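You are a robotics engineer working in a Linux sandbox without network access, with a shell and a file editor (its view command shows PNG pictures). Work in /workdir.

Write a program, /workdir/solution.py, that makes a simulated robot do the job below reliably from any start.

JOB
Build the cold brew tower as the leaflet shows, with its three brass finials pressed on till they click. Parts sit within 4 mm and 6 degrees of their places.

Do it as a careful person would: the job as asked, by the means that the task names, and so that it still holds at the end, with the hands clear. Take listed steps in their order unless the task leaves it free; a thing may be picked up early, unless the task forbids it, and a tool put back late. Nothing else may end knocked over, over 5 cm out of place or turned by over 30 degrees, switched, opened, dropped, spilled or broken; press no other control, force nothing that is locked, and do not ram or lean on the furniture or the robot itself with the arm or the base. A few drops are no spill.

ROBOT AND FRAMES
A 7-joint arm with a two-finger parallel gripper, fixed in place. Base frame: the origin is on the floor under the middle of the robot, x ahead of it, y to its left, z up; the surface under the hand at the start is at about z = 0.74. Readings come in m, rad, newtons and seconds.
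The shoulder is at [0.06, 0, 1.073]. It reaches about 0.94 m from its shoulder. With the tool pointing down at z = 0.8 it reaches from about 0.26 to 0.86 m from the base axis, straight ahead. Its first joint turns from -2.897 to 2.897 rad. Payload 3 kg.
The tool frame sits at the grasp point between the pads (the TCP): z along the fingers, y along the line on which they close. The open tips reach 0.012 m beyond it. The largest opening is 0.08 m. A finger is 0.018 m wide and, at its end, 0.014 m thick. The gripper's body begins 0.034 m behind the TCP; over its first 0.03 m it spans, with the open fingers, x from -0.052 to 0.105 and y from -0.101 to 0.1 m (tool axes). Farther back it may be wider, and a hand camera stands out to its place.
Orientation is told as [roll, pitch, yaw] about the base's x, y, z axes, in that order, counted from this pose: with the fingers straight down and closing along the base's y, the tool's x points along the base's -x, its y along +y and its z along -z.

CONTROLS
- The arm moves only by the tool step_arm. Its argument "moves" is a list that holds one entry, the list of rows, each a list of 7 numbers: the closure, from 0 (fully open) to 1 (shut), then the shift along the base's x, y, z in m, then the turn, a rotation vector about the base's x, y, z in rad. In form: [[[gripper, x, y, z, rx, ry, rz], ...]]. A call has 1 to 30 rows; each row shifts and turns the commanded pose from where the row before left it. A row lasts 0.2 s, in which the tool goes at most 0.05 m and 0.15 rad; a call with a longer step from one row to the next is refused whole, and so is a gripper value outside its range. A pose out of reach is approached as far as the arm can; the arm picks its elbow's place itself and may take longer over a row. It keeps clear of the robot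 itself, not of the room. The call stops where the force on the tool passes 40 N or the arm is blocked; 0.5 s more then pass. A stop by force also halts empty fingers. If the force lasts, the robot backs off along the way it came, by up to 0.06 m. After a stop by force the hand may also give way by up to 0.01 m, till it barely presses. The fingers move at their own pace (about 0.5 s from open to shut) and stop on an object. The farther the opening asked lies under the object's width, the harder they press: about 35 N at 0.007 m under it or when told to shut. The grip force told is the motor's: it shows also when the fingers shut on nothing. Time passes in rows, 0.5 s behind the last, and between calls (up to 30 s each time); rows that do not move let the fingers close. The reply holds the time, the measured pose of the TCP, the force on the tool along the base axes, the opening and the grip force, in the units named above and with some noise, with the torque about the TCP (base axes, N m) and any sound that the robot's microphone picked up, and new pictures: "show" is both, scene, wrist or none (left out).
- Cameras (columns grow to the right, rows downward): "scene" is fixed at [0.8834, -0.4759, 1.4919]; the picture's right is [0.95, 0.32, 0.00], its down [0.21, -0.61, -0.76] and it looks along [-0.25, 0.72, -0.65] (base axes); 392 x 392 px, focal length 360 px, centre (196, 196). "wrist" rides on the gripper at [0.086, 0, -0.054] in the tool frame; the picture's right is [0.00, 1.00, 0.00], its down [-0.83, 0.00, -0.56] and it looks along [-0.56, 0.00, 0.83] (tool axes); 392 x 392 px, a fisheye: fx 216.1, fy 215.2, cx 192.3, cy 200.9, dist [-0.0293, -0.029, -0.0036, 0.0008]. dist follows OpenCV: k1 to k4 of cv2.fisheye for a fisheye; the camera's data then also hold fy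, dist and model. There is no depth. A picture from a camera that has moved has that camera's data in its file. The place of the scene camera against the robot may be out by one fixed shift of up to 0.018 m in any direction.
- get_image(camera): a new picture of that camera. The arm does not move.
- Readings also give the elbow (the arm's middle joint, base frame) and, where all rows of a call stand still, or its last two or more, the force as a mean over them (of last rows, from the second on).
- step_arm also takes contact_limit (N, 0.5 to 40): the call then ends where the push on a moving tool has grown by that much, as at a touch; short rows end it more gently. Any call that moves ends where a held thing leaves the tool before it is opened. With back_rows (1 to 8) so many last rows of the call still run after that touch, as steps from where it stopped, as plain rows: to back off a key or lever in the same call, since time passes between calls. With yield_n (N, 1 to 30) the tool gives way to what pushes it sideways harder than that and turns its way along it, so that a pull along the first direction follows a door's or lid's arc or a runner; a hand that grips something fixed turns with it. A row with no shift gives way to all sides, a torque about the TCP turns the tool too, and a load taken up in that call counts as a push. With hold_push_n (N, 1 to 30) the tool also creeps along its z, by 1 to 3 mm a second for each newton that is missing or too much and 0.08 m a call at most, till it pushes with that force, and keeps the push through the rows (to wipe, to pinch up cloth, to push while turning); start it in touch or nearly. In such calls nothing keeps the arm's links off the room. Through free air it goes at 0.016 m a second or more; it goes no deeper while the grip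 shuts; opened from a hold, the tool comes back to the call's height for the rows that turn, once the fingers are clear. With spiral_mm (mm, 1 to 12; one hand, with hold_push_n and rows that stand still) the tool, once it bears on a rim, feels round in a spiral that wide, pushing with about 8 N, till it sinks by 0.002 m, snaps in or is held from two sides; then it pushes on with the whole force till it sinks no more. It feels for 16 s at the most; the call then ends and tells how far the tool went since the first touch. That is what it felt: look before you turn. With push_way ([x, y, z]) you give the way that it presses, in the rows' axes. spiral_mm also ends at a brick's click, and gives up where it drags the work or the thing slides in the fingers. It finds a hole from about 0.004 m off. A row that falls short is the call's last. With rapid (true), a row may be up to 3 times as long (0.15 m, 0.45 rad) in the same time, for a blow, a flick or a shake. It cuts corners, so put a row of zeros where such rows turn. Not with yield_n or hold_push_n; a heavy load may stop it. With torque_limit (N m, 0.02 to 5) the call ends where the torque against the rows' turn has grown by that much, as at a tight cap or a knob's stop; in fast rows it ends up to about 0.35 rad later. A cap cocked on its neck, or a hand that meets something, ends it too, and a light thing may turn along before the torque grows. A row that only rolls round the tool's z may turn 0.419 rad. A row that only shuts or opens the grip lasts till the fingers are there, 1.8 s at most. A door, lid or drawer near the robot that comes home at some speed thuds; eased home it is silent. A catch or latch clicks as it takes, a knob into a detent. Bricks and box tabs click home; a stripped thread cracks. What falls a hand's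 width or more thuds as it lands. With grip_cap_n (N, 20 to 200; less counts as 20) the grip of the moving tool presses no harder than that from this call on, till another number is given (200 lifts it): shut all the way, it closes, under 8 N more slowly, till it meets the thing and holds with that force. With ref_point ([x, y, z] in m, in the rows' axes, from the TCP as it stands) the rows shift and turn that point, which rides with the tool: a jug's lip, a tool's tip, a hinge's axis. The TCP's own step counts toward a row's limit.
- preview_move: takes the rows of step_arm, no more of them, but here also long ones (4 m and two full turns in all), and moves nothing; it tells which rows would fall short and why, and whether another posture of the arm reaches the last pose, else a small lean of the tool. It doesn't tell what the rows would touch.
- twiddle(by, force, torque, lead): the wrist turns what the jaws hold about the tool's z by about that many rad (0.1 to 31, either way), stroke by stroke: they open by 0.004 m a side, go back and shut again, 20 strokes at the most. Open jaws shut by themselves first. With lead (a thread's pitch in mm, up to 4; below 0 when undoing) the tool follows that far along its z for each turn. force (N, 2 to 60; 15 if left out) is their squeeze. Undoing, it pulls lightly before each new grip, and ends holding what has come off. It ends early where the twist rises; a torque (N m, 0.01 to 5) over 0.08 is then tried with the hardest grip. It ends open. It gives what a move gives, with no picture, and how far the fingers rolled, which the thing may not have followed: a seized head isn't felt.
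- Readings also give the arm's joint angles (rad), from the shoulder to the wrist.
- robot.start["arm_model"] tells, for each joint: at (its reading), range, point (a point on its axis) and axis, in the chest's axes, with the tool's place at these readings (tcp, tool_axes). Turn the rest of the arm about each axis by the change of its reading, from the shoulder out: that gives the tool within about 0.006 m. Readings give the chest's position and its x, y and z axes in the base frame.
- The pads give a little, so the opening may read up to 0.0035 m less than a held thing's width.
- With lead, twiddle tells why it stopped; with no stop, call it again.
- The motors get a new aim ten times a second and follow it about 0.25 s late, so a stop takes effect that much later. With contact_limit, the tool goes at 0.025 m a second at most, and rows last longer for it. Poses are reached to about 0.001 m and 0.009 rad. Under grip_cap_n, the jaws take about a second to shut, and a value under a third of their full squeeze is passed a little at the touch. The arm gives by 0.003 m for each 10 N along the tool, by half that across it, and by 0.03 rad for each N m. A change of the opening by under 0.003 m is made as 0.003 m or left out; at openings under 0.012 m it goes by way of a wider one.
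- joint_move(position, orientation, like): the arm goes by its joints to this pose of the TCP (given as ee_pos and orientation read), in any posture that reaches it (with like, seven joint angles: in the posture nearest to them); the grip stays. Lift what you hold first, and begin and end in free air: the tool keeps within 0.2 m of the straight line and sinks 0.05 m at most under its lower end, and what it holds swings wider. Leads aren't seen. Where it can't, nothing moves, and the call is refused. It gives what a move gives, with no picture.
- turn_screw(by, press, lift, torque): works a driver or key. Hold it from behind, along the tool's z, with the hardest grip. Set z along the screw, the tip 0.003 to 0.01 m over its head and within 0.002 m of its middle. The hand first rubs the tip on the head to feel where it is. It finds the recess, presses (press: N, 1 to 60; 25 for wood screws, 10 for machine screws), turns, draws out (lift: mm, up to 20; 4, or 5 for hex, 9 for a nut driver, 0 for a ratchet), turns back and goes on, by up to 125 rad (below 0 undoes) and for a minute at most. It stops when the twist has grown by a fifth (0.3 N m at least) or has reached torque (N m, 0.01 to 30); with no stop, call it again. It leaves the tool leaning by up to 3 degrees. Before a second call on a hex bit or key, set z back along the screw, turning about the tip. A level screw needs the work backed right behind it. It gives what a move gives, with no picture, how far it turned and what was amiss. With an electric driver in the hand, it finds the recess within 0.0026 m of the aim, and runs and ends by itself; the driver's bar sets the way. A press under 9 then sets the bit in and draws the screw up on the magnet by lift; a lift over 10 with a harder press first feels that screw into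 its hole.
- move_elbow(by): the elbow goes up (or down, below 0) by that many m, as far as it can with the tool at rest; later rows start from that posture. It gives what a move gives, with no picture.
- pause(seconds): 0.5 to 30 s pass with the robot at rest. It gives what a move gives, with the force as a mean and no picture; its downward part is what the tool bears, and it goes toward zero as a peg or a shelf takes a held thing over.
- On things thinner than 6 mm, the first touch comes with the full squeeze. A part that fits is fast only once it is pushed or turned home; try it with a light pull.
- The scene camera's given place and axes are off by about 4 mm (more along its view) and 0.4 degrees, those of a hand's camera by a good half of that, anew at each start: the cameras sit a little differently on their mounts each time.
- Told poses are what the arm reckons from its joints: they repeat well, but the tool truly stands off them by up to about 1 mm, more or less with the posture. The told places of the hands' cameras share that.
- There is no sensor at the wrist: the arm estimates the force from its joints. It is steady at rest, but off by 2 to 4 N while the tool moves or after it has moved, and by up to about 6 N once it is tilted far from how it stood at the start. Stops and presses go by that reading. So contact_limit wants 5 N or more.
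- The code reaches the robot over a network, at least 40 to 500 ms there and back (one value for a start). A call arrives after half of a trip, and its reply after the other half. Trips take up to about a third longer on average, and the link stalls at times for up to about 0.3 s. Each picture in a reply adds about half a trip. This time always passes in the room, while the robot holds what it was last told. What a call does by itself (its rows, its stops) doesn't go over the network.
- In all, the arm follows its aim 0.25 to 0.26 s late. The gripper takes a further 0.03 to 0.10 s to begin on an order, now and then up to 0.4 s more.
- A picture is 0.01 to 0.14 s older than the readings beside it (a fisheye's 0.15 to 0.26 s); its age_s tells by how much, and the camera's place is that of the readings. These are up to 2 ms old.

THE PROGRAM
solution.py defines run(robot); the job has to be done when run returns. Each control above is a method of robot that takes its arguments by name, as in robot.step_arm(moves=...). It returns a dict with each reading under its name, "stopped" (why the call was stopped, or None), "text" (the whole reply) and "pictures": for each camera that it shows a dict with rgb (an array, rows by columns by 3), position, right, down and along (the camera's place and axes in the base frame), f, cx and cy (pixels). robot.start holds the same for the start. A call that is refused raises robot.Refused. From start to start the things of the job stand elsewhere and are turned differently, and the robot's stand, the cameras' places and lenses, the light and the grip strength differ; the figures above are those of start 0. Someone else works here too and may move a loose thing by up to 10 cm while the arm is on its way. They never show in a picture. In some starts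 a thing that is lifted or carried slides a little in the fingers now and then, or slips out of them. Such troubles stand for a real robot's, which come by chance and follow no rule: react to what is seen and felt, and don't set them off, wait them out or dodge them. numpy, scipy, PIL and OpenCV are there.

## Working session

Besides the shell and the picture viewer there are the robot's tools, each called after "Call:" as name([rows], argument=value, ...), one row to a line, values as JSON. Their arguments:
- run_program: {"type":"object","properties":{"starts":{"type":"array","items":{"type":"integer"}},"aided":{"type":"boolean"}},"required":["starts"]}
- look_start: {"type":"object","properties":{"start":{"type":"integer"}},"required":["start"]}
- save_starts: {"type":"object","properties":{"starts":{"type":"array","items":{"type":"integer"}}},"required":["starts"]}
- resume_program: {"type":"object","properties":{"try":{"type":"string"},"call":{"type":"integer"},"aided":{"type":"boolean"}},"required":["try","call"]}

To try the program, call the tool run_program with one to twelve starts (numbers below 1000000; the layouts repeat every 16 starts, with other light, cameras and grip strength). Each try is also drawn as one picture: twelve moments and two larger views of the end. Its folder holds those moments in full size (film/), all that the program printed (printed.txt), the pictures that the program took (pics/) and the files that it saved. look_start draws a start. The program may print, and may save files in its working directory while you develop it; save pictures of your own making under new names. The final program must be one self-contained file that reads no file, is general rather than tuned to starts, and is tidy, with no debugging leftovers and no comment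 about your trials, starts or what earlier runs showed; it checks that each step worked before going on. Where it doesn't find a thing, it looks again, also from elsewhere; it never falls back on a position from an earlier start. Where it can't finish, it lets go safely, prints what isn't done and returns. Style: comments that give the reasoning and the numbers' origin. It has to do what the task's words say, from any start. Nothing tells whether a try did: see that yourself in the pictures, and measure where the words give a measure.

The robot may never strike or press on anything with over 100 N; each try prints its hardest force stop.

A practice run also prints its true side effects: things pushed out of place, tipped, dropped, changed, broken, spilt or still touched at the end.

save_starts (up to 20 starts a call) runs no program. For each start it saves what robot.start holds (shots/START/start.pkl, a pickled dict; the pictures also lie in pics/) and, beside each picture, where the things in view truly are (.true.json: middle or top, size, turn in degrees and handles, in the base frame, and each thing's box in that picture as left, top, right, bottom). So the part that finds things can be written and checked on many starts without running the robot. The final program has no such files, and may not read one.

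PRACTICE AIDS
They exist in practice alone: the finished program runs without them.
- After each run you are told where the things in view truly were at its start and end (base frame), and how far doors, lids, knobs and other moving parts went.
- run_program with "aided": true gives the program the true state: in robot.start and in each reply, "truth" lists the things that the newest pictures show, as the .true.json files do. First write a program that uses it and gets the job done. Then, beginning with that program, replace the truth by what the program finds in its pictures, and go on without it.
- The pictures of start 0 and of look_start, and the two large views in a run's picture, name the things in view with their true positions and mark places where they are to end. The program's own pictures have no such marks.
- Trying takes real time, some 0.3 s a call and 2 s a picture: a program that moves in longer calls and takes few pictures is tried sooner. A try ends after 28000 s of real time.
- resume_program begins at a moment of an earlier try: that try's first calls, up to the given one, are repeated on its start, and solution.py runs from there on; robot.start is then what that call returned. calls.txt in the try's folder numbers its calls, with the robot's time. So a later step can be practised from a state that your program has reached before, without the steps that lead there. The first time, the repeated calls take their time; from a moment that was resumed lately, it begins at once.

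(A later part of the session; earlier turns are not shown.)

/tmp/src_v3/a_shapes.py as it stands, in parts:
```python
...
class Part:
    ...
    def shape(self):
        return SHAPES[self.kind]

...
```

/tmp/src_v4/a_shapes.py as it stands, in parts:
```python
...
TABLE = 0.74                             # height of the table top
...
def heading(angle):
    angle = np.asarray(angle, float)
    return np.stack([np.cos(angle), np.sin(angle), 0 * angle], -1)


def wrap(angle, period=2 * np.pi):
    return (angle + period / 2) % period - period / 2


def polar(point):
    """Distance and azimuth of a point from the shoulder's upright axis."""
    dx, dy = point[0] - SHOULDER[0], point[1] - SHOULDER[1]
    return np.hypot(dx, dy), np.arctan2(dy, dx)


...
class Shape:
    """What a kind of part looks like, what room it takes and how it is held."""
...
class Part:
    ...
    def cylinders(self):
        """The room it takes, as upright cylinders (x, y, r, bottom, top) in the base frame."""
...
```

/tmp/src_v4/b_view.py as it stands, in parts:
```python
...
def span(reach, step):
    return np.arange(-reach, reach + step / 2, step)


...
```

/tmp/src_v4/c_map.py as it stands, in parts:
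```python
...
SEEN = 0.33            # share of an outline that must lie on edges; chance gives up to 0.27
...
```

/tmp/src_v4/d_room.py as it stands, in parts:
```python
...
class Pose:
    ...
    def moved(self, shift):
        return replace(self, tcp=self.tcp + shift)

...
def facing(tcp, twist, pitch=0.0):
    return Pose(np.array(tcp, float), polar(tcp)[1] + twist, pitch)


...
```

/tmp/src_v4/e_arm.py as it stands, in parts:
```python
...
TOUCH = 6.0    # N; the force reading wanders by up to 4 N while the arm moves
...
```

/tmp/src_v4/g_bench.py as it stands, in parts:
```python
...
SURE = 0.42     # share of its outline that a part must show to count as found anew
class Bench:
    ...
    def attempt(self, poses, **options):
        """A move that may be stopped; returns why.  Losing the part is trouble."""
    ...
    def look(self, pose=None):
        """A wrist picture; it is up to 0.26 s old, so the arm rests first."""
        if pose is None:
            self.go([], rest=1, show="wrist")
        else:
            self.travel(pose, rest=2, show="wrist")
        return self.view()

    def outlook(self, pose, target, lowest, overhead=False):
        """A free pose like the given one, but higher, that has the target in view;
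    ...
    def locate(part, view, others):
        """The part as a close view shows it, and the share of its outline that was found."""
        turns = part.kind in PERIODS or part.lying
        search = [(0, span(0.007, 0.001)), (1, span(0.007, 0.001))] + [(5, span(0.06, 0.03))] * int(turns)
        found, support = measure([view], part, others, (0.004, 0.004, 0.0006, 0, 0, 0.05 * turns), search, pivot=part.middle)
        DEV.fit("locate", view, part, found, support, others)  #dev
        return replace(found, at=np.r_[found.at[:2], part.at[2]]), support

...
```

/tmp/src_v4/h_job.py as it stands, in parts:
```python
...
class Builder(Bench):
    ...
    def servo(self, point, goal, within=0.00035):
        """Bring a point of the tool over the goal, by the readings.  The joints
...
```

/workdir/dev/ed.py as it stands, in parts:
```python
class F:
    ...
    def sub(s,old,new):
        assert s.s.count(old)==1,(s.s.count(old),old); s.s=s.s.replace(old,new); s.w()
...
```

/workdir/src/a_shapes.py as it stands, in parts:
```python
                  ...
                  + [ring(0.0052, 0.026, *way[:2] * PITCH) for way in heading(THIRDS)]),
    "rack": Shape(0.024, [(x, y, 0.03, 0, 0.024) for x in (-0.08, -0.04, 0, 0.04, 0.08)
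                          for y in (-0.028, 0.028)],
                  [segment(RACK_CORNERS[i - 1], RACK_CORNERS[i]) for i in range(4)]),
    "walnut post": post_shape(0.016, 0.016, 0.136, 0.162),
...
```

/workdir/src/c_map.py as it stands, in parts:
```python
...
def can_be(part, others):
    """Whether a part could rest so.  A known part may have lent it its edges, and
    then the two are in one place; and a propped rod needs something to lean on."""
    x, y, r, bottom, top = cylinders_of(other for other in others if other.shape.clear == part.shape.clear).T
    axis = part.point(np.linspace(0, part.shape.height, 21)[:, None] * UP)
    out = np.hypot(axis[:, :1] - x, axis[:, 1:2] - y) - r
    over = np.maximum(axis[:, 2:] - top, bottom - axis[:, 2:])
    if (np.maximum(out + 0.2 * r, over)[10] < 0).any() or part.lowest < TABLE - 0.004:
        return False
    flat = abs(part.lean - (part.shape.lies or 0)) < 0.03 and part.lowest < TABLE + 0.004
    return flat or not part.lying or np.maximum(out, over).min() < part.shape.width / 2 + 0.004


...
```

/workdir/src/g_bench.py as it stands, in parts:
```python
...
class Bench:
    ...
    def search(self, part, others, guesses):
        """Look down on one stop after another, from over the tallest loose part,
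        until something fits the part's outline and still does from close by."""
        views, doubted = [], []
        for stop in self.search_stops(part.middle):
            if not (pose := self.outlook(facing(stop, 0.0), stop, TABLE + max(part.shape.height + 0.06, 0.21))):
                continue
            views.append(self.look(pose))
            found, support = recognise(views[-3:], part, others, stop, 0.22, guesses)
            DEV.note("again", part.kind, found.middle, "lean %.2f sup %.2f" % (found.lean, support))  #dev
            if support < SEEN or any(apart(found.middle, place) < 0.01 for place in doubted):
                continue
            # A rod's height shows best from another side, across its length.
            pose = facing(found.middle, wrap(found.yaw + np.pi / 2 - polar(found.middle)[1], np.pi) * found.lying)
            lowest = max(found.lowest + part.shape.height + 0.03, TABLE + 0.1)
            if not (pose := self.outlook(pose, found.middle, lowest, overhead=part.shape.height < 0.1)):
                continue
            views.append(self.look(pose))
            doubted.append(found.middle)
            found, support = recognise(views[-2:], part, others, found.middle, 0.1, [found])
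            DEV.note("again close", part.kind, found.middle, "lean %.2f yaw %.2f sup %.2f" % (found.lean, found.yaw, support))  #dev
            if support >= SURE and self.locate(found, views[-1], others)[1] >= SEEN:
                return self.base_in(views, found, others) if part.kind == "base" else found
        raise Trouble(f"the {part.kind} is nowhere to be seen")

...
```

```bash
cd /workdir && cat src/h_job.py; cat dev/devlog.py dev/build.py
```

```text
# --------------------------------------------------------------------------
# Taking parts and seating them.
# --------------------------------------------------------------------------

# Where to try again after landing on a rim: most seats leave 0.5 to 1 mm of play.
# A long part may also have swung between the pads, which moves its foot along x.
PECKS = [np.zeros(3)] * 2 + [r * heading(angle) for r in (0.0009, 0.0018) for angle in np.array([0, 3, 1, 4, 2, 5]) * np.pi / 3]
SWINGS = [np.array([x, 0, 0]) for x in (0.003, -0.003, 0.005, -0.005)]
CHAMFERED = ("walnut post", "beech post", "shelf", "finial", "needle")    # these find their way under a push


def slide_of(part):
    """How much lower a held part may hang: it can slide till it leaves the
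    fingers, and a flat one can swing between them."""
    return max(part.shape.overlap, 0.025)


class Builder(Bench):
    def __init__(self, robot):
        super().__init__(robot)
        self.steps = leaflet_steps()
        self.planner = None
        self.grip = None          # how the held part was taken,
        self.first_seen = None    # how it looked in the hand then,
        self.last_seen = None     # and how since
        self.clicks_before = 0    # clicks heard before the latest part went to its seat
        self.undone = []          # what went wrong for good

    # ---- taking ----

    def approach(self, part, grip, pose, rise):
        """Measure the part from above and bring the open jaws over it.  There it gets
        a second look, as it may have been moved meanwhile.  Returns the pose for
        the grip, or None if things do not stand as they did for the plan."""
        self.arm.closure, yaw = 1 - grip.opening / FULL_OPENING, part.yaw
        slender = part.shape.height > 0.1 and not part.lying    # its sides are seen best from the slant
        view = self.look(self.outlook(pose, part.point([0, 0, grip.hold]), pose.tcp[2] + rise, not slender) or pose.moved(rise * UP))
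        if not (self.is_there(part, view, 0.005, adopt=True) and self.neighbours_there(part, view)):
            return None
        pose = grip.pose(part, pose.yaw + wrap(part.yaw - yaw))
        view = self.look(pose.moved(rise * UP))
        return pose if self.is_there(part, view, 0.003) and self.neighbours_there(part, view) else None

    def take(self, candidates, step):
        """Grip one of the candidates in a way that suits the step, and lift it."""
        for _ in range(5):
            seat = step.seat(self.tower)
            plan = self.planner.plan(candidates, self.parts, step, seat)
            if plan is None:
                self.changed = True
                raise Trouble(f"no room for a grip on the {step.kind}")
            part, grip, pose = plan
            DEV.note("plan", part.kind, "r %.2f twist %.2f pitch %.2f lower %.2f" % (polar(part.at)[0], pose.twist, grip.pitch, grip.lower))  #dev
            rise = lift_for(part) + step.gates[0] * is_at(part, seat, 0.03)
            if pose := self.approach(part, grip, pose, rise):
                break
        else:
            raise Trouble(f"the {step.kind} was never where it was looked for")
        above = pose.moved(rise * UP)
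        if np.linalg.norm(self.arm.tcp - above.tcp) > 0.002:
            self.travel(above)
        self.way_out = above.tcp[2]
        why = self.attempt([pose], step=0.005, contact_limit=TOUCH)
        if why is None:
            self.servo(np.zeros(3), pose.tcp, 0.001)
        if why or np.linalg.norm(self.arm.tcp - pose.tcp) > 0.002:
            raise Trouble(f"the fingers did not get down round the {part.kind}")
        self.arm.jaws(0.0, show="wrist")
        DEV.note("gripped", part.kind, self.arm.opening, self.arm.reply["finger_force"])  #dev
        if abs(self.arm.opening - part.shape.width + 0.0008) > 0.0025:    # the pads give by 0.8 mm
            opening = self.arm.opening
            self.arm.jaws(grip.opening)
            raise Trouble(f"the jaws closed to {opening:.4f} on the {part.kind}")
        self.parts.remove(part)
        self.grip, self.haunts = grip, [part, replace(seat, built=False)]
        self.held = in_tool(part, self.arm.tcp, self.arm.axes)
        self.first_seen, _ = self.in_hand(self.view(), self.held, (0.001, 0.001, 0.0007, 0, 0.005, 0), (), "ref")
        self.held, self.first_seen = centred(self.held), centred(self.first_seen)
        self.last_seen = self.first_seen
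        self.go([above], step=0.006)

    def in_hand(self, view, held, spread, search, tag=None):
        """The held part as a picture shows it, in tool axes, and by how many of its
        outline points more than chance (one in five) lie on edges.  Slides and
        swings run up the picture, so only edges across that way count."""
        tcp, axes, level = self.arm.tcp, self.arm.axes, turn(self.arm.pose.yaw)
        found, support = measure([view], in_room(held, tcp, axes), self.parts, spread, search, level, tcp)
        if tag: DEV.fit(tag, view, in_room(held, tcp, axes), found, support, self.parts, level)  #dev
        points, normals = visible_outline(view, found, self.parts)
        if not len(points):
            return held, 0.0
        uv = view.project(found.point(points))
        offset, _ = view.edge_near(uv, normals, 2)
        on_edge = view.evidence(uv + offset[:, None] * normals, normals) * np.exp(-offset ** 2 / 2)
        return in_tool(found, tcp, axes), (on_edge - 0.2) @ normals[:, 1] ** 2

    def check_hand(self, view, tag):
        """Follow the part if it has slid or swung between the pads.  A swing runs
        along the line of sight, where a fit wanders easily, so each freedom has to
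        earn some outline points.  The sideways place is always taken as seen:
        then the camera's own error cancels against the seat's."""
        slides, swings = (2, np.arange(-slide_of(self.held), 0.006, 0.0007)), (4, span(0.3, 0.02))
        fits = []
        for cost, start, spread, search in ((0, self.first_seen, (0.0003, 0.001, 0.0003, 0, 0.002, 0), ()),
                                            (0, self.last_seen, (0.0003, 0.001, 0.0003, 0, 0.002, 0), ()),
                                            (3, self.first_seen, (0.0003, 0.001, 0.01, 0, 0.002, 0), [slides]),
                                            (8, self.first_seen, (0.001, 0.001, 0.01, 0, 0.1, 0), [slides, swings])):
            found, points = self.in_hand(view, start, spread, search)
            if not search:
                found = replace(start, at=np.array([start.at[0], found.at[1], start.at[2]]))
            fits.append((points - cost, found))
        points, found = max(fits, key=lambda fit: fit[0])
        DEV.hand(tag, self, view, fits, found)  #dev
        if points > 0:
            self.held = replace(found, at=self.held.at + found.at - self.last_seen.at,
                                axes=found.axes @ self.last_seen.axes.T @ self.held.axes)
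            self.last_seen = found

    # ---- seating ----

    def servo(self, point, goal, within=0.00035):
        """Bring a point of the tool over the goal, by the readings.  The joints
        stick through steps under 1 mm, so a small step backs off first."""
        for _ in range(6):
            miss = (goal - self.arm.tcp - self.arm.axes @ point) * [1, 1, 0]
            size = np.linalg.norm(miss)
            DEV.trace(size)  #dev
            if size < within:
                break
            pose = self.arm.pose
            self.go([pose.moved(miss)] if size > 0.0012 else [pose.moved(-0.0015 * miss / size)] * 2 + [pose.moved(0.6 * miss)])

    def pose_for(self, step, yaw, height):
        """The tool's pose that holds the part as it is to rest, so high over its seat."""
        seat, axis = step.seat(self.tower), FINGERS_DOWN @ self.held.axes[:, 2]
        pose = Pose(np.zeros(3), yaw, lean_toward(seat, yaw) - np.arctan2(axis[0], axis[2]))
        if step.caged:    # between the posts the hand can neither tilt nor shift
            if abs(pose.pitch) > 0.09 or abs(self.held.at[0] - self.grip.behind) > 0.003:
                raise Trouble(f"the {step.kind} hangs askew in the fingers")
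            pose.pitch = 0.0
        if step.kind == "shelf":
            pose.yaw += wrap(seat.yaw - in_room(self.held, pose.tcp, pose.axes).yaw, THIRDS[1])
        return pose.moved(seat.at + height * UP - pose.axes @ self.held.at)

    def over_seat(self, step):
        return self.held_part().at[2] - step.seat(self.tower).at[2]

    def check_seat(self, step, view):
        """Measure what the part is to sit on.  False if the tower has been moved."""
        seen = []
        for name in (step.guide,) if step.guide else step.hosts:
            host = self.tower[name]
            others = self.besides(host)
            if in_sight(view, host, others) > 0.1:
                found, support = measure([view], host, others, (0.002, 0.002, 0.0007, 0, 0, 0.02 * (host.kind in ("base", "shelf"))),
                                         [(0, span(0.003, 0.001)), (1, span(0.003, 0.001))])
                DEV.fit("hover", view, host, found, support, others, turn(self.arm.pose.yaw))  #dev
                seen.append(support)
                if support >= SEEN:
                    carry_along(self.tower.values() if step.guide else [host], replace(host), found)
        return max(seen, default=1) > SEEN / 2

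    def rod_top(self, step, view):
        """Where the rod ends that the lid has to be threaded on; it may lean."""
        rod = self.tower[step.threads]
        found, support = measure([view], rod, self.besides(rod), (0.0005, 0.0005, 0.0007, 0.03, 0.03, 0),
                                 [(3, span(0.05, 0.01)), (4, span(0.05, 0.01))])
        DEV.fit("rod", view, rod, found, support, self.besides(rod), turn(self.arm.pose.yaw))  #dev
        return (found if support >= SEEN else rod).point([0, 0, rod.shape.height])

    def push(self, force):
        self.attempt([], rest=8, hold_push_n=force, push_way=[0, 0, -1])

    def descend(self, step, gate, end):
        """Down from over the gate until something is touched; slowly through the
        gate itself, so that a landing on a rim stays light."""
        lined_up, height = self.arm.pose, self.over_seat(step)
        heights = [*np.arange(height - 0.0012, max(gate - 0.004, end), -0.0012), end]
        return self.attempt([lined_up.moved((z - height) * UP) for z in heights], step=0.002 if end < 0 else 0.005,
                            contact_limit=TOUCH)

    def pass_gate(self, step, yaw, number):
        """From over one gate, down to over the next one or onto the seat."""
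        gate, last = step.gates[number], number + 1 == len(step.gates)
        # The last move aims 6 mm too deep, so that it ends on the seat by touch.
        end = -0.006 if last else min(step.gates[number + 1] + HOVER, gate - 0.004)
        # Depths are felt to about 0.6 mm; a finial rests 1.5 mm high, on its catch.
        seated = np.clip(0.6 * gate, 0.0024, 0.003) + 0.0015 * (step.kind == "finial")
        for peck in PECKS + SWINGS * (self.held.shape.tips > 0.055):
            view = self.look()
            self.check_hand(view, "hand")
            if not self.check_seat(step, view):
                self.missing.append((self.tower["base"], []))
                raise Trouble(f"the place for the {step.kind} is not as it was")
            goal = self.rod_top(step, view) if step.threads and number == 0 else step.seat(self.tower).at
            shift = (goal - step.seat(self.tower).at) * [1, 1, 0] + peck @ turn(yaw).T
            why = self.attempt([self.pose_for(step, yaw, gate + 0.003).moved(shift)], step=0.003, contact_limit=TOUCH)
            if why is None:
                if gate:
                    self.servo(self.held.at, step.seat(self.tower).at + shift, 0.00035 if last else 0.0007)
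                DEV.note("miss", (self.held_part().at - step.seat(self.tower).at - shift) * 1e3)  #dev
                why = self.descend(step, gate, end)
            DEV.note("down", (why or "")[:18], (self.held_part().at - step.seat(self.tower).at) * 1e3, self.arm.reply["ft_force"])  #dev
            if why is None and not last:
                return
            if last and seated < self.over_seat(step) < gate + (0.002 if step.kind in CHAMFERED else -0.003):
                self.push(10)
                DEV.note("  !! pushed", (self.held_part().at - step.seat(self.tower).at) * 1e3, self.arm.reply["ft_force"])  #dev
            self.check_hand(self.look(), "touch")
            if last and self.over_seat(step) < seated and (why or self.over_seat(step) > end + 0.002):
                return
            DEV.note("  !! peck", step.name, self.over_seat(step) * 1e3)  #dev
            self.rise(self.pose_for(step, yaw, gate + HOVER))
        raise Trouble(f"the {step.kind} does not come to rest in its place")

    def carry(self, goal):
        """Take the held part to a pose.  It stays low until it is near there, so that
        it cannot fall far."""
        start, balls, cylinders = self.arm.pose, self.balls(), cylinders_of(self.parts)
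        low = max(start.tcp[2], passing_height(start, balls), passing_height(goal, balls))
        for pose in sweep(start, goal)[::-1] if goal.tcp[2] > low + 0.05 else ():
            pose = replace(pose, pitch=goal.pitch).at_height(low)
            if (apart(pose.tcp, goal.tcp) > 0.16 and apart(pose.tcp, start.tcp) > 0.08
                    and self.room.shaft(pose, goal.tcp[2] - low, balls, cylinders) > 0.025):
                self.travel(pose)
                break
        self.travel(goal)

    def put(self, step):
        """Set the held part on its seat, let go and look at it."""
        _, pose = self.planner.seat_pose(self.grip, step, step.seat(self.tower), cylinders_of(self.parts),
                                         self.arm.pose.twist if step.place else 0.0)
        if pose is None:
            raise Trouble(f"no room for the hand at the {step.kind}'s place")
        # The part may have slid down on the way, so the last stretch is guarded.
        hover, slide = self.pose_for(step, pose.yaw, step.gates[0] + HOVER), slide_of(self.held)
        DEV.drop(self, step)  #dev
        self.carry(hover.moved(slide * UP).within_reach())
        self.way_out = hover.tcp[2] + slide
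        self.attempt([hover], step=0.005, contact_limit=TOUCH)
        for number in range(len(step.gates)):
            self.pass_gate(step, pose.yaw, number)
        part = step.seat(self.tower)
        part = replace(part, at=np.r_[self.held_part().at[:2], part.at[2]])
        clear = self.arm.pose.moved(max(lift_for(part) + 0.013, step.caged * (step.gates[0] + HOVER)) * UP)
        self.held, self.way_out = None, clear.tcp[2]
        self.parts.append(part)
        self.arm.jaws(self.grip.opening)
        self.rise(clear)
        self.way_out = None
        self.check_placed(part, self.look())
        return part

    def press_home(self, finial, clicks):
        """Press on the dome with the shut fingertips until there is one more than so
        many clicks; in a grip it would slide first.  True if that was heard."""
        over = Pose(finial.at + (finial.shape.height + 0.0127 + 0.003) * UP, self.arm.pose.yaw)
        self.arm.closure = 1.0
        self.travel(over.moved(0.01 * UP), rest=2)
        self.way_out = over.tcp[2] + 0.02
        self.go([over], step=0.005, contact_limit=TOUCH)
        self.servo(np.zeros(3), over.tcp, 0.001)
        for force in (15, 22, 30, 30):
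            if self.arm.clicks == clicks:
                self.push(force)
                DEV.note("pressed", force, (self.arm.tcp - over.tcp) * 1e3, self.arm.reply["ft_force"], self.arm.clicks)  #dev
        self.rise(over.at_height(self.way_out))
        return self.arm.clicks > clicks

    def check_placed(self, part, view):
        """The part must stand as it was let go; if not, it counts as loose again."""
        others, level, spin = self.besides(part), turn(self.arm.pose.yaw), 0.02 * (part.kind == "shelf")
        seated, support = measure([view], part, others, (0.001, 0.001, 0.0007, 0.002, 0.002, spin),
                                  [(0, span(0.002, 0.001)), (1, span(0.002, 0.001))], level)
        DEV.fit("placed", view, part, seated, support, others, level)  #dev
        free, better = measure([view], part, others, (0.001, 0.001, 0.004, 0.08, 0.08, spin),
                               [(2, span(0.004, 0.001) + 0.003), (3, span(0.12, 0.03)), (4, span(0.12, 0.03))], level)
        DEV.fit("free", view, part, free, better, others, level)  #dev
        if better > support + 0.15 and (free.at[2] > part.at[2] + 0.002 or abs(free.lean - part.lean) > 0.05):
            part.at, part.axes, part.built = free.at, free.axes, False
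            raise Trouble(f"the {part.kind} does not sit flat")
        if support < SEEN / 2:
            self.parts.remove(part)
            self.missing.append((replace(part, built=False, racked=False), [replace(part, built=False)]))
            raise Trouble(f"the {part.kind} is not where it was let go")
        part.at, part.axes = np.r_[seated.at[:2], part.at[2]], turn(seated.yaw, part.lean)

    # ---- the whole job ----

    def put_back(self):
        if self.held:
            self.put(setting_down(self.haunts[0]))

    def make_room(self):
        """Move the loose parts that could not be taken at their turn."""
        for _ in LOOSE_KINDS:
            if not (self.changed and (clearing := self.planner.clearing(self.parts, self.tower, self.parked))):
                break
            part, step = clearing
            DEV.note("=== park", part.kind, step.place.middle, step.place.lean)  #dev
            self.take([part], step)
            part = self.put(step)
            self.parked += [] if part.lying else [part]
        self.changed = False

    def do(self, step):
        """One step of the leaflet, from whatever state an earlier trouble has left."""
        self.put_back()
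        while self.missing:
            self.find_again(*self.missing[0])
            self.missing.pop(0)
        if step.name not in self.tower:
            self.make_room()
            self.take(loose(step.kind, self.parts), step)
            self.clicks_before = self.arm.clicks
            self.tower[step.name] = self.put(step)
        if step.kind == "finial" and not self.press_home(self.tower[step.name], self.clicks_before):
            self.undone.append(f"{step.name} did not click")

    def build(self):
        if not DEV.restore(self):  #dev
          self.survey(); self.refine_mount()  #dev
        #final self.survey()
        #final self.refine_mount()
        self.planner = Planner(self.room, self.steps)
        for step in self.steps:
            if step.name in self.tower: continue  #dev
            if DEV.checkpoint(self, step.name): return  #dev
            for _ in range(6):
                try:
                    self.do(step)
                    break
                except Trouble as trouble:
                    print(f"{step.name}: {trouble}")
                if self.arm.crashes:
                    raise Trouble("a glass has broken")
            else:
                raise Trouble(f"the {step.name} is not in place")

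    def let_go(self):
        """Free the hand: put the part back, or else lower it until it touches."""
        try:
            self.put_back()
        except Trouble:
            if self.held:
                self.attempt([self.arm.pose.moved((TABLE - self.held_part().lowest - 0.005) * UP)], step=0.005, contact_limit=TOUCH)
                self.held, self.way_out = None, self.arm.tcp[2] + 0.08
                self.arm.jaws(self.grip.opening)

    def stand_back(self):
        """Withdraw the hand, with a last look at the whole tower."""
        tower = as_one(list(self.tower.values()))
        pose = facing(tower.at - 0.12 * heading(polar(tower.at)[1]), 0.0)
        view = self.look(self.outlook(pose, tower.middle, tower.at[2] + tower.shape.height + 0.06))
        if self.locate(tower, view, without(self.parts, *self.tower.values()))[1] < SEEN:
            self.undone.append("the tower does not look as it was built")


def centred(held):
    """Once a part is free, the jaws centre it and square it to the pads."""
    axis = held.axes[:, 2] * [1, 0, 1]
    squared = Rotation.from_rotvec(np.cross(held.axes[:, 2], axis)).as_matrix() @ held.axes
    return replace(held, at=held.at * [1, 0, 1], axes=squared)


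def run(robot):
    robot = DEV.wrap(robot)  #dev
    builder = Builder(robot)
    for phase in (builder.build, builder.let_go, builder.stand_back):
        try:
            phase()
        except Trouble as trouble:
            builder.undone.append(str(trouble))
        except Exception:  #dev
            DEV.save(builder); raise  #dev
        if builder.room is None:
            break
    left = [step.name for step in builder.steps if step.name not in builder.tower]
    if left:
        builder.undone.append("still to be placed: " + ", ".join(left))
    print("Not done: " + "; ".join(builder.undone) if builder.undone else "The tower is built.")
    DEV.save(builder)  #dev


class Dev:
    def __init__(self):
        self.lines, self.said = [], 0
        self.log, self.clock, self.calls, self.states, self.sizes = [], 0, 0, {}, []
        np.set_printoptions(suppress=True, precision=3, linewidth=200)

    def note(self, *words):
        if self.sizes:
            words, self.sizes = words + ("servo", *self.sizes), []
        line = " ".join(map(str, ["%5.0f" % self.clock, *[np.round(w, 4) if isinstance(w, float) else w for w in words]]))
        self.lines.append(line)
        if LOUD or (any(k in line for k in ("!!", "SLID", "again close")) and "snap" not in line):
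            self.said += 1
            if self.said < 9: real_print(line[:110])

    def hand(self, tag, b, view, fits, found):
        tcp, axes = b.arm.tcp, b.arm.axes
        self.fit(tag, view, in_room(b.last_seen, tcp, axes), in_room(found, tcp, axes), 0.0, b.parts, turn(b.arm.pose.yaw))
        self.lines[-1] += " pts " + str([round(float(f[0])) for f in fits])
        if np.linalg.norm((found.at - b.last_seen.at)[::2]) > 1e-6:
            self.note("SLID", found.kind, tag, (found.at - b.last_seen.at) * 1e3, [round(float(f[0])) for f in fits])

    def call(self, arm, rows, guard):
        r = arm.reply
        self.clock = r["clock"]
        self.reply = {k: v for k, v in r.items() if k not in ("pictures", "truth")}
        self.log.append(("call", self.reply, guard, np.sum(rows, 0)))
        known = {"stopped", "text", "clock", "ee_pos", "orientation", "ft_force", "mean force", "wrist_torque", "opening",
                 "finger_force", "joint angles", "elbow", "pictures", "truth", "chest position", "chest axes",
                 "joints allow a turn about the tool's z of", "stops so far", "hardest press of base, trunk or arm so far"}
        extra = {k: v for k, v in r.items() if k not in known and not k.startswith('stopped')}
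        if extra or (r["stopped"] and "contact_limit" not in guard):
            self.note("  !!", r["stopped"], extra, np.round(r["joint angles"], 2))

    def fit(self, tag, view, before, after, support, others, frame=np.eye(3)):
        pack = lambda p: (p.kind, p.at.copy(), p.axes.copy())
        self.log.append(("fit", tag, np.array(view.picture["position"]), self.reply, pack(before), pack(after), support,
                         [pack(o) for o in others]))
        rot = Rotation.from_matrix(after.axes @ before.axes.T).as_rotvec() @ frame
        self.note("  %-6s %-13s sup %.2f d" % (tag, after.kind, support), np.round((after.at - before.at) @ frame * 1e3, 1), np.round(rot * 1e3))

    def rated(self, rated):
        best = sorted(rated, key=lambda r: -r[0])[:4]
        self.note("  rated", *["%.0f/%.2f(%.3f %.3f %.3f y%.2f l%.2f)" % (m, f[1], *f[0].middle, f[0].yaw, f[0].lean) for m, f in best])

    def drop(self, b, step):
        """Practice: let the part go while moving, to try the recovery."""
        if step.place or not DROPS.get(step.name):
            return
        height, way = DROPS[step.name].pop(0)
        start = b.arm.pose
        up = start.at_height(max(start.tcp[2], start.tcp[2] + TABLE + height - b.held_part().lowest))
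        b.go([up])
        if way:
            goal = up.moved(way * (b.tower["base"].at - up.tcp) * [1, 1, 0] / apart(b.tower["base"].at, up.tcp))
            rows = np.array(b.arm.rows_to(goal, 0.03))
            rows[-2:, 0] = 1 - (b.held.shape.width + 0.012) / FULL_OPENING
            b.arm.adopt(b.arm.robot.step_arm(moves=[rows.tolist()]))
        else:
            b.arm.jaws(b.held.shape.width + 0.012)
        self.note("  !! DROP", step.name, b.held_part().at, b.arm.reply.get("heard"))
        b.arm.move([b.arm.pose.moved(0.05 * UP)])
        b.arm.jaws(0.0)
        b.go([], rest=1)

    def trace(self, size):
        self.sizes.append(round(size * 1e3, 1))

    def wrap(self, robot):
        dev = self
        self.__init__()

        class Counting:
            def __getattr__(_, name):
                thing = getattr(robot, name)
                if not callable(thing) or name == "Refused":
                    return thing

                def call(**k):
                    reply = thing(**k)
                    dev.calls += 1
                    return reply
                return call
        return Counting()

    def checkpoint(self, b, name):
        import pickle
        pack = lambda p: (p.kind, p.at.copy(), p.axes.copy(), p.built, p.racked)
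        index = lambda p: [i for i, q in enumerate(b.parts) if q is p][0]
        self.states[name] = dict(calls=self.calls, mount=b.mount, parts=[pack(p) for p in b.parts],
                                 tower={k: index(p) for k, p in b.tower.items()}, parked=[index(p) for p in b.parked if p in b.parts],
                                 arm=(b.arm.closure, b.arm.aim_tcp, b.arm.aim_axes))
        self.states["room"] = (b.room.cells[0, 0], b.room.inland.astype(np.float16), b.room.leaflet and pack(b.room.leaflet))
        pickle.dump(self.states, open("states.pkl", "wb"))
        self.note("=== %s (call %d)" % (name, self.calls))
        return name == STOP_AT

    def restore(self, b):
        import pickle
        if not RESUME:
            return False
        self.states = pickle.load(open("/workdir/runs/%s/states.pkl" % RESUME[0], "rb"))
        s = self.states[RESUME[1]]
        self.calls, b.mount, b.parts = s["calls"], s["mount"], [Part(*p) for p in s["parts"]]
        for p in b.parts: p.racked = bool(not p.built and p.at[2] > TABLE + 0.003)
        b.tower, b.parked = {k: b.parts[i] for k, i in s["tower"].items()}, [b.parts[i] for i in s["parked"]]
        b.arm.closure, b.arm.aim_tcp, b.arm.aim_axes = s["arm"]; b.changed = len(b.tower) == 1
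        corner, inland, leaflet = self.states["room"]
        b.room = Room.__new__(Room); b.room.caution = 0
        x, y = np.meshgrid(*[np.arange(len(inland)) * CELL] * 2)
        b.room.cells, b.room.inland, b.room.leaflet = np.stack([x, y, 0 * x], -1) + corner, inland.astype(np.float32), leaflet and Part(*leaflet)
        return True

    def save(self, builder):
        import pickle
        pickle.dump((builder.mount, self.log), open("log.pkl", "wb"))
        open("notes.txt", "w").write("\n".join(self.lines) + "\n")
        print("built", len(builder.tower), "clicks", builder.arm.clicks)


def print_and_note(*words, print=print):
    DEV.lines.append("PRINT " + " ".join(map(str, words)))
    print(*words)


DEV, LOUD, DROPS = Dev(), False, {}
real_print, print = print, print_and_note
"""build.py [final] | [resume RUN "step name"] [stop "step name"]"""
import glob,sys,re,pickle
a=sys.argv
src=''.join(open(f).read() for f in sorted(glob.glob('/workdir/src/*.py')))
if 'final' in a:
    src=''.join(l.replace('#final ','') for l in src.splitlines(True) if not l.rstrip().endswith('#dev'))
    assert 'DEV' not in src
else:
    res=tuple(a[a.index('resume')+1:][:2]) if 'resume' in a else None
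    src+=open('/workdir/dev/devlog.py').read()+'RESUME, STOP_AT = %r, %r\n'%(res,a[a.index('stop')+1] if 'stop' in a else None)
    if 'drops' in a: src+='DROPS = %s\n'%a[a.index('drops')+1]
    if res: print('resume try',res[0],'call',pickle.load(open('/workdir/runs/%s/states.pkl'%res[0],'rb'))[res[1]]['calls'])
open('/workdir/solution.py','w').write(src); compile(src,'solution.py','exec'); print(len(src.splitlines()),'lines')
```

```bash
cd /workdir/dev && cat ed.py && python3 - <<'EOF'
from ed import F
f=F('a')
f.sub('''    "rack": Shape(0.024, [(x, y, 0.03, 0, 0.024) for x in (-0.08, -0.04, 0, 0.04, 0.08)
                          for y in (-0.028, 0.028)],
''','''    "rack": Shape(0.024, [(x, y, r, 0, 0.024)    # its box, filled with ever smaller cylinders
                          for r, xs, ys in ((0.051, np.linspace(-0.05, 0.05, 5), (0,)), (0.026, (-0.075, 0.075), (-0.025, 0, 0.025)),
                                            (0.011, (-0.091, 0.091), (-0.041, 0.041))) for x in xs for y in ys],
''')
f=F('c')
f.sub('''    flat = abs(part.lean - (part.shape.lies or 0)) < 0.03 and part.lowest < TABLE + 0.004
    return flat or not part.lying or np.maximum(out, over).min() < part.shape.width / 2 + 0.004
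''','''    flat = abs(part.lean - (part.shape.lies or 0)) < 0.03 and part.lowest < TABLE + 0.004
    return not part.lying or 0 < np.maximum(out, over).min() < (1 if flat else part.shape.width / 2 + 0.004)
''')
f.sub('''    then the two are in one place; and a propped rod needs something to lean on."""''','''    then the two are in one place.  A lying part cannot run through another, and
    a propped one needs something to lean on."""''')
f=F('g')
f.sub('''            # A rod's height shows best from another side, across its length.
            pose = facing(found.middle, wrap(found.yaw + np.pi / 2 - polar(found.middle)[1], np.pi) * found.lying)
            lowest = max(found.lowest + part.shape.height + 0.03, TABLE + 0.1)
            if not (pose := self.outlook(pose, found.middle, lowest, overhead=part.shape.height < 0.1)):
                continue
            views.append(self.look(pose))
            doubted.append(found.middle)
''','''            # Its height shows between a view from aside, across a rod, and one from overhead.
            pose = facing(found.middle, wrap(found.yaw + np.pi / 2 - polar(found.middle)[1], np.pi) * found.lying)
            lowest = max(found.cylinders()[:, 4].max() + 0.03, TABLE + 0.1)
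            poses = [self.outlook(pose.moved(-0.04 * heading(pose.yaw)), found.middle, lowest),
                     self.outlook(pose, found.middle, lowest, overhead=True)]
            views += [self.look(pose) for pose in poses if pose]
            doubted.append(found.middle)
''')
f.sub('''            if support >= SURE and self.locate(found, views[-1], others)[1] >= SEEN:
''','''            if support >= SURE and max(self.locate(found, view, others)[1] for view in views[-2:]) >= SEEN:
''')
f=F('h')
f.sub('''        why = self.attempt([pose], step=0.005, contact_limit=TOUCH)
        if why is None:
            self.servo(np.zeros(3), pose.tcp, 0.001)
''','''        # The force reading may jump by itself, so only a second stop is believed.
        why = self.attempt([pose], step=0.005, contact_limit=TOUCH) and self.attempt([pose], step=0.005, contact_limit=TOUCH)
        if why is None:
            self.servo(np.zeros(3), pose.tcp, 0.001)
''')
f.sub('''        outline points more than chance (one in five) lie on edges.  Slides and
        swings run up the picture, so only edges across that way count."""''','''        outline points more than chance (one in five) lie on edges.  Slides and
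        swings run up the picture, so only edges across that way count, unless
        the part was taken lying and its distance is in doubt as well."""''')
f.sub('''(on_edge - 0.2) @ normals[:, 1] ** 2
''','''(on_edge - 0.2) @ np.maximum(normals[:, 1] ** 2, self.haunts[0].lying)
''')
f.sub('''        fits = []
        for cost, start, spread, search in ((0, self.first_seen, (0.0003, 0.001, 0.0003, 0, 0.002, 0), ()),
                                            (0, self.last_seen, (0.0003, 0.001, 0.0003, 0, 0.002, 0), ()),
                                            (3, self.first_seen, (0.0003, 0.001, 0.01, 0, 0.002, 0), [slides]),
                                            (8, self.first_seen, (0.001, 0.001, 0.01, 0, 0.1, 0), [slides, swings])):
''','''        fits, ways = [], [(0, self.first_seen, (0.0003, 0.001, 0.0003, 0, 0.002, 0), ()),
                          (0, self.last_seen, (0.0003, 0.001, 0.0003, 0, 0.002, 0), ()),
                          (3, self.first_seen, (0.0003, 0.001, 0.01, 0, 0.002, 0), [slides]),
                          (8, self.first_seen, (0.001, 0.001, 0.01, 0, 0.1, 0), [slides, swings])]
        if self.haunts[0].lying:    # it may have slid across its length as it was lifted
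            ways.append((12, self.first_seen, (0.01, 0.001, 0.01, 0, 0.1, 0),
                         [(0, span(0.012, 0.0015)), (2, span(0.015, 0.001)), swings]))
        for cost, start, spread, search in ways:
''')
EOF
cd /workdir && python3 dev/build.py
```

```text
class F:
    def __init__(s,name): s.p=name if '/' in name else __import__('glob').glob('/workdir/src/%s_*.py'%name)[0]; s.s=open(s.p).read()
    def sub(s,old,new):
        assert s.s.count(old)==1,(s.s.count(old),old); s.s=s.s.replace(old,new); s.w()
    def between(s,a,b,new):
        i=s.s.index(a); j=s.s.index(b,i) if b else len(s.s); s.s=s.s[:i]+new+s.s[j:]; s.w()
    def w(s): open(s.p,'w').write(s.s)
2231 lines
```

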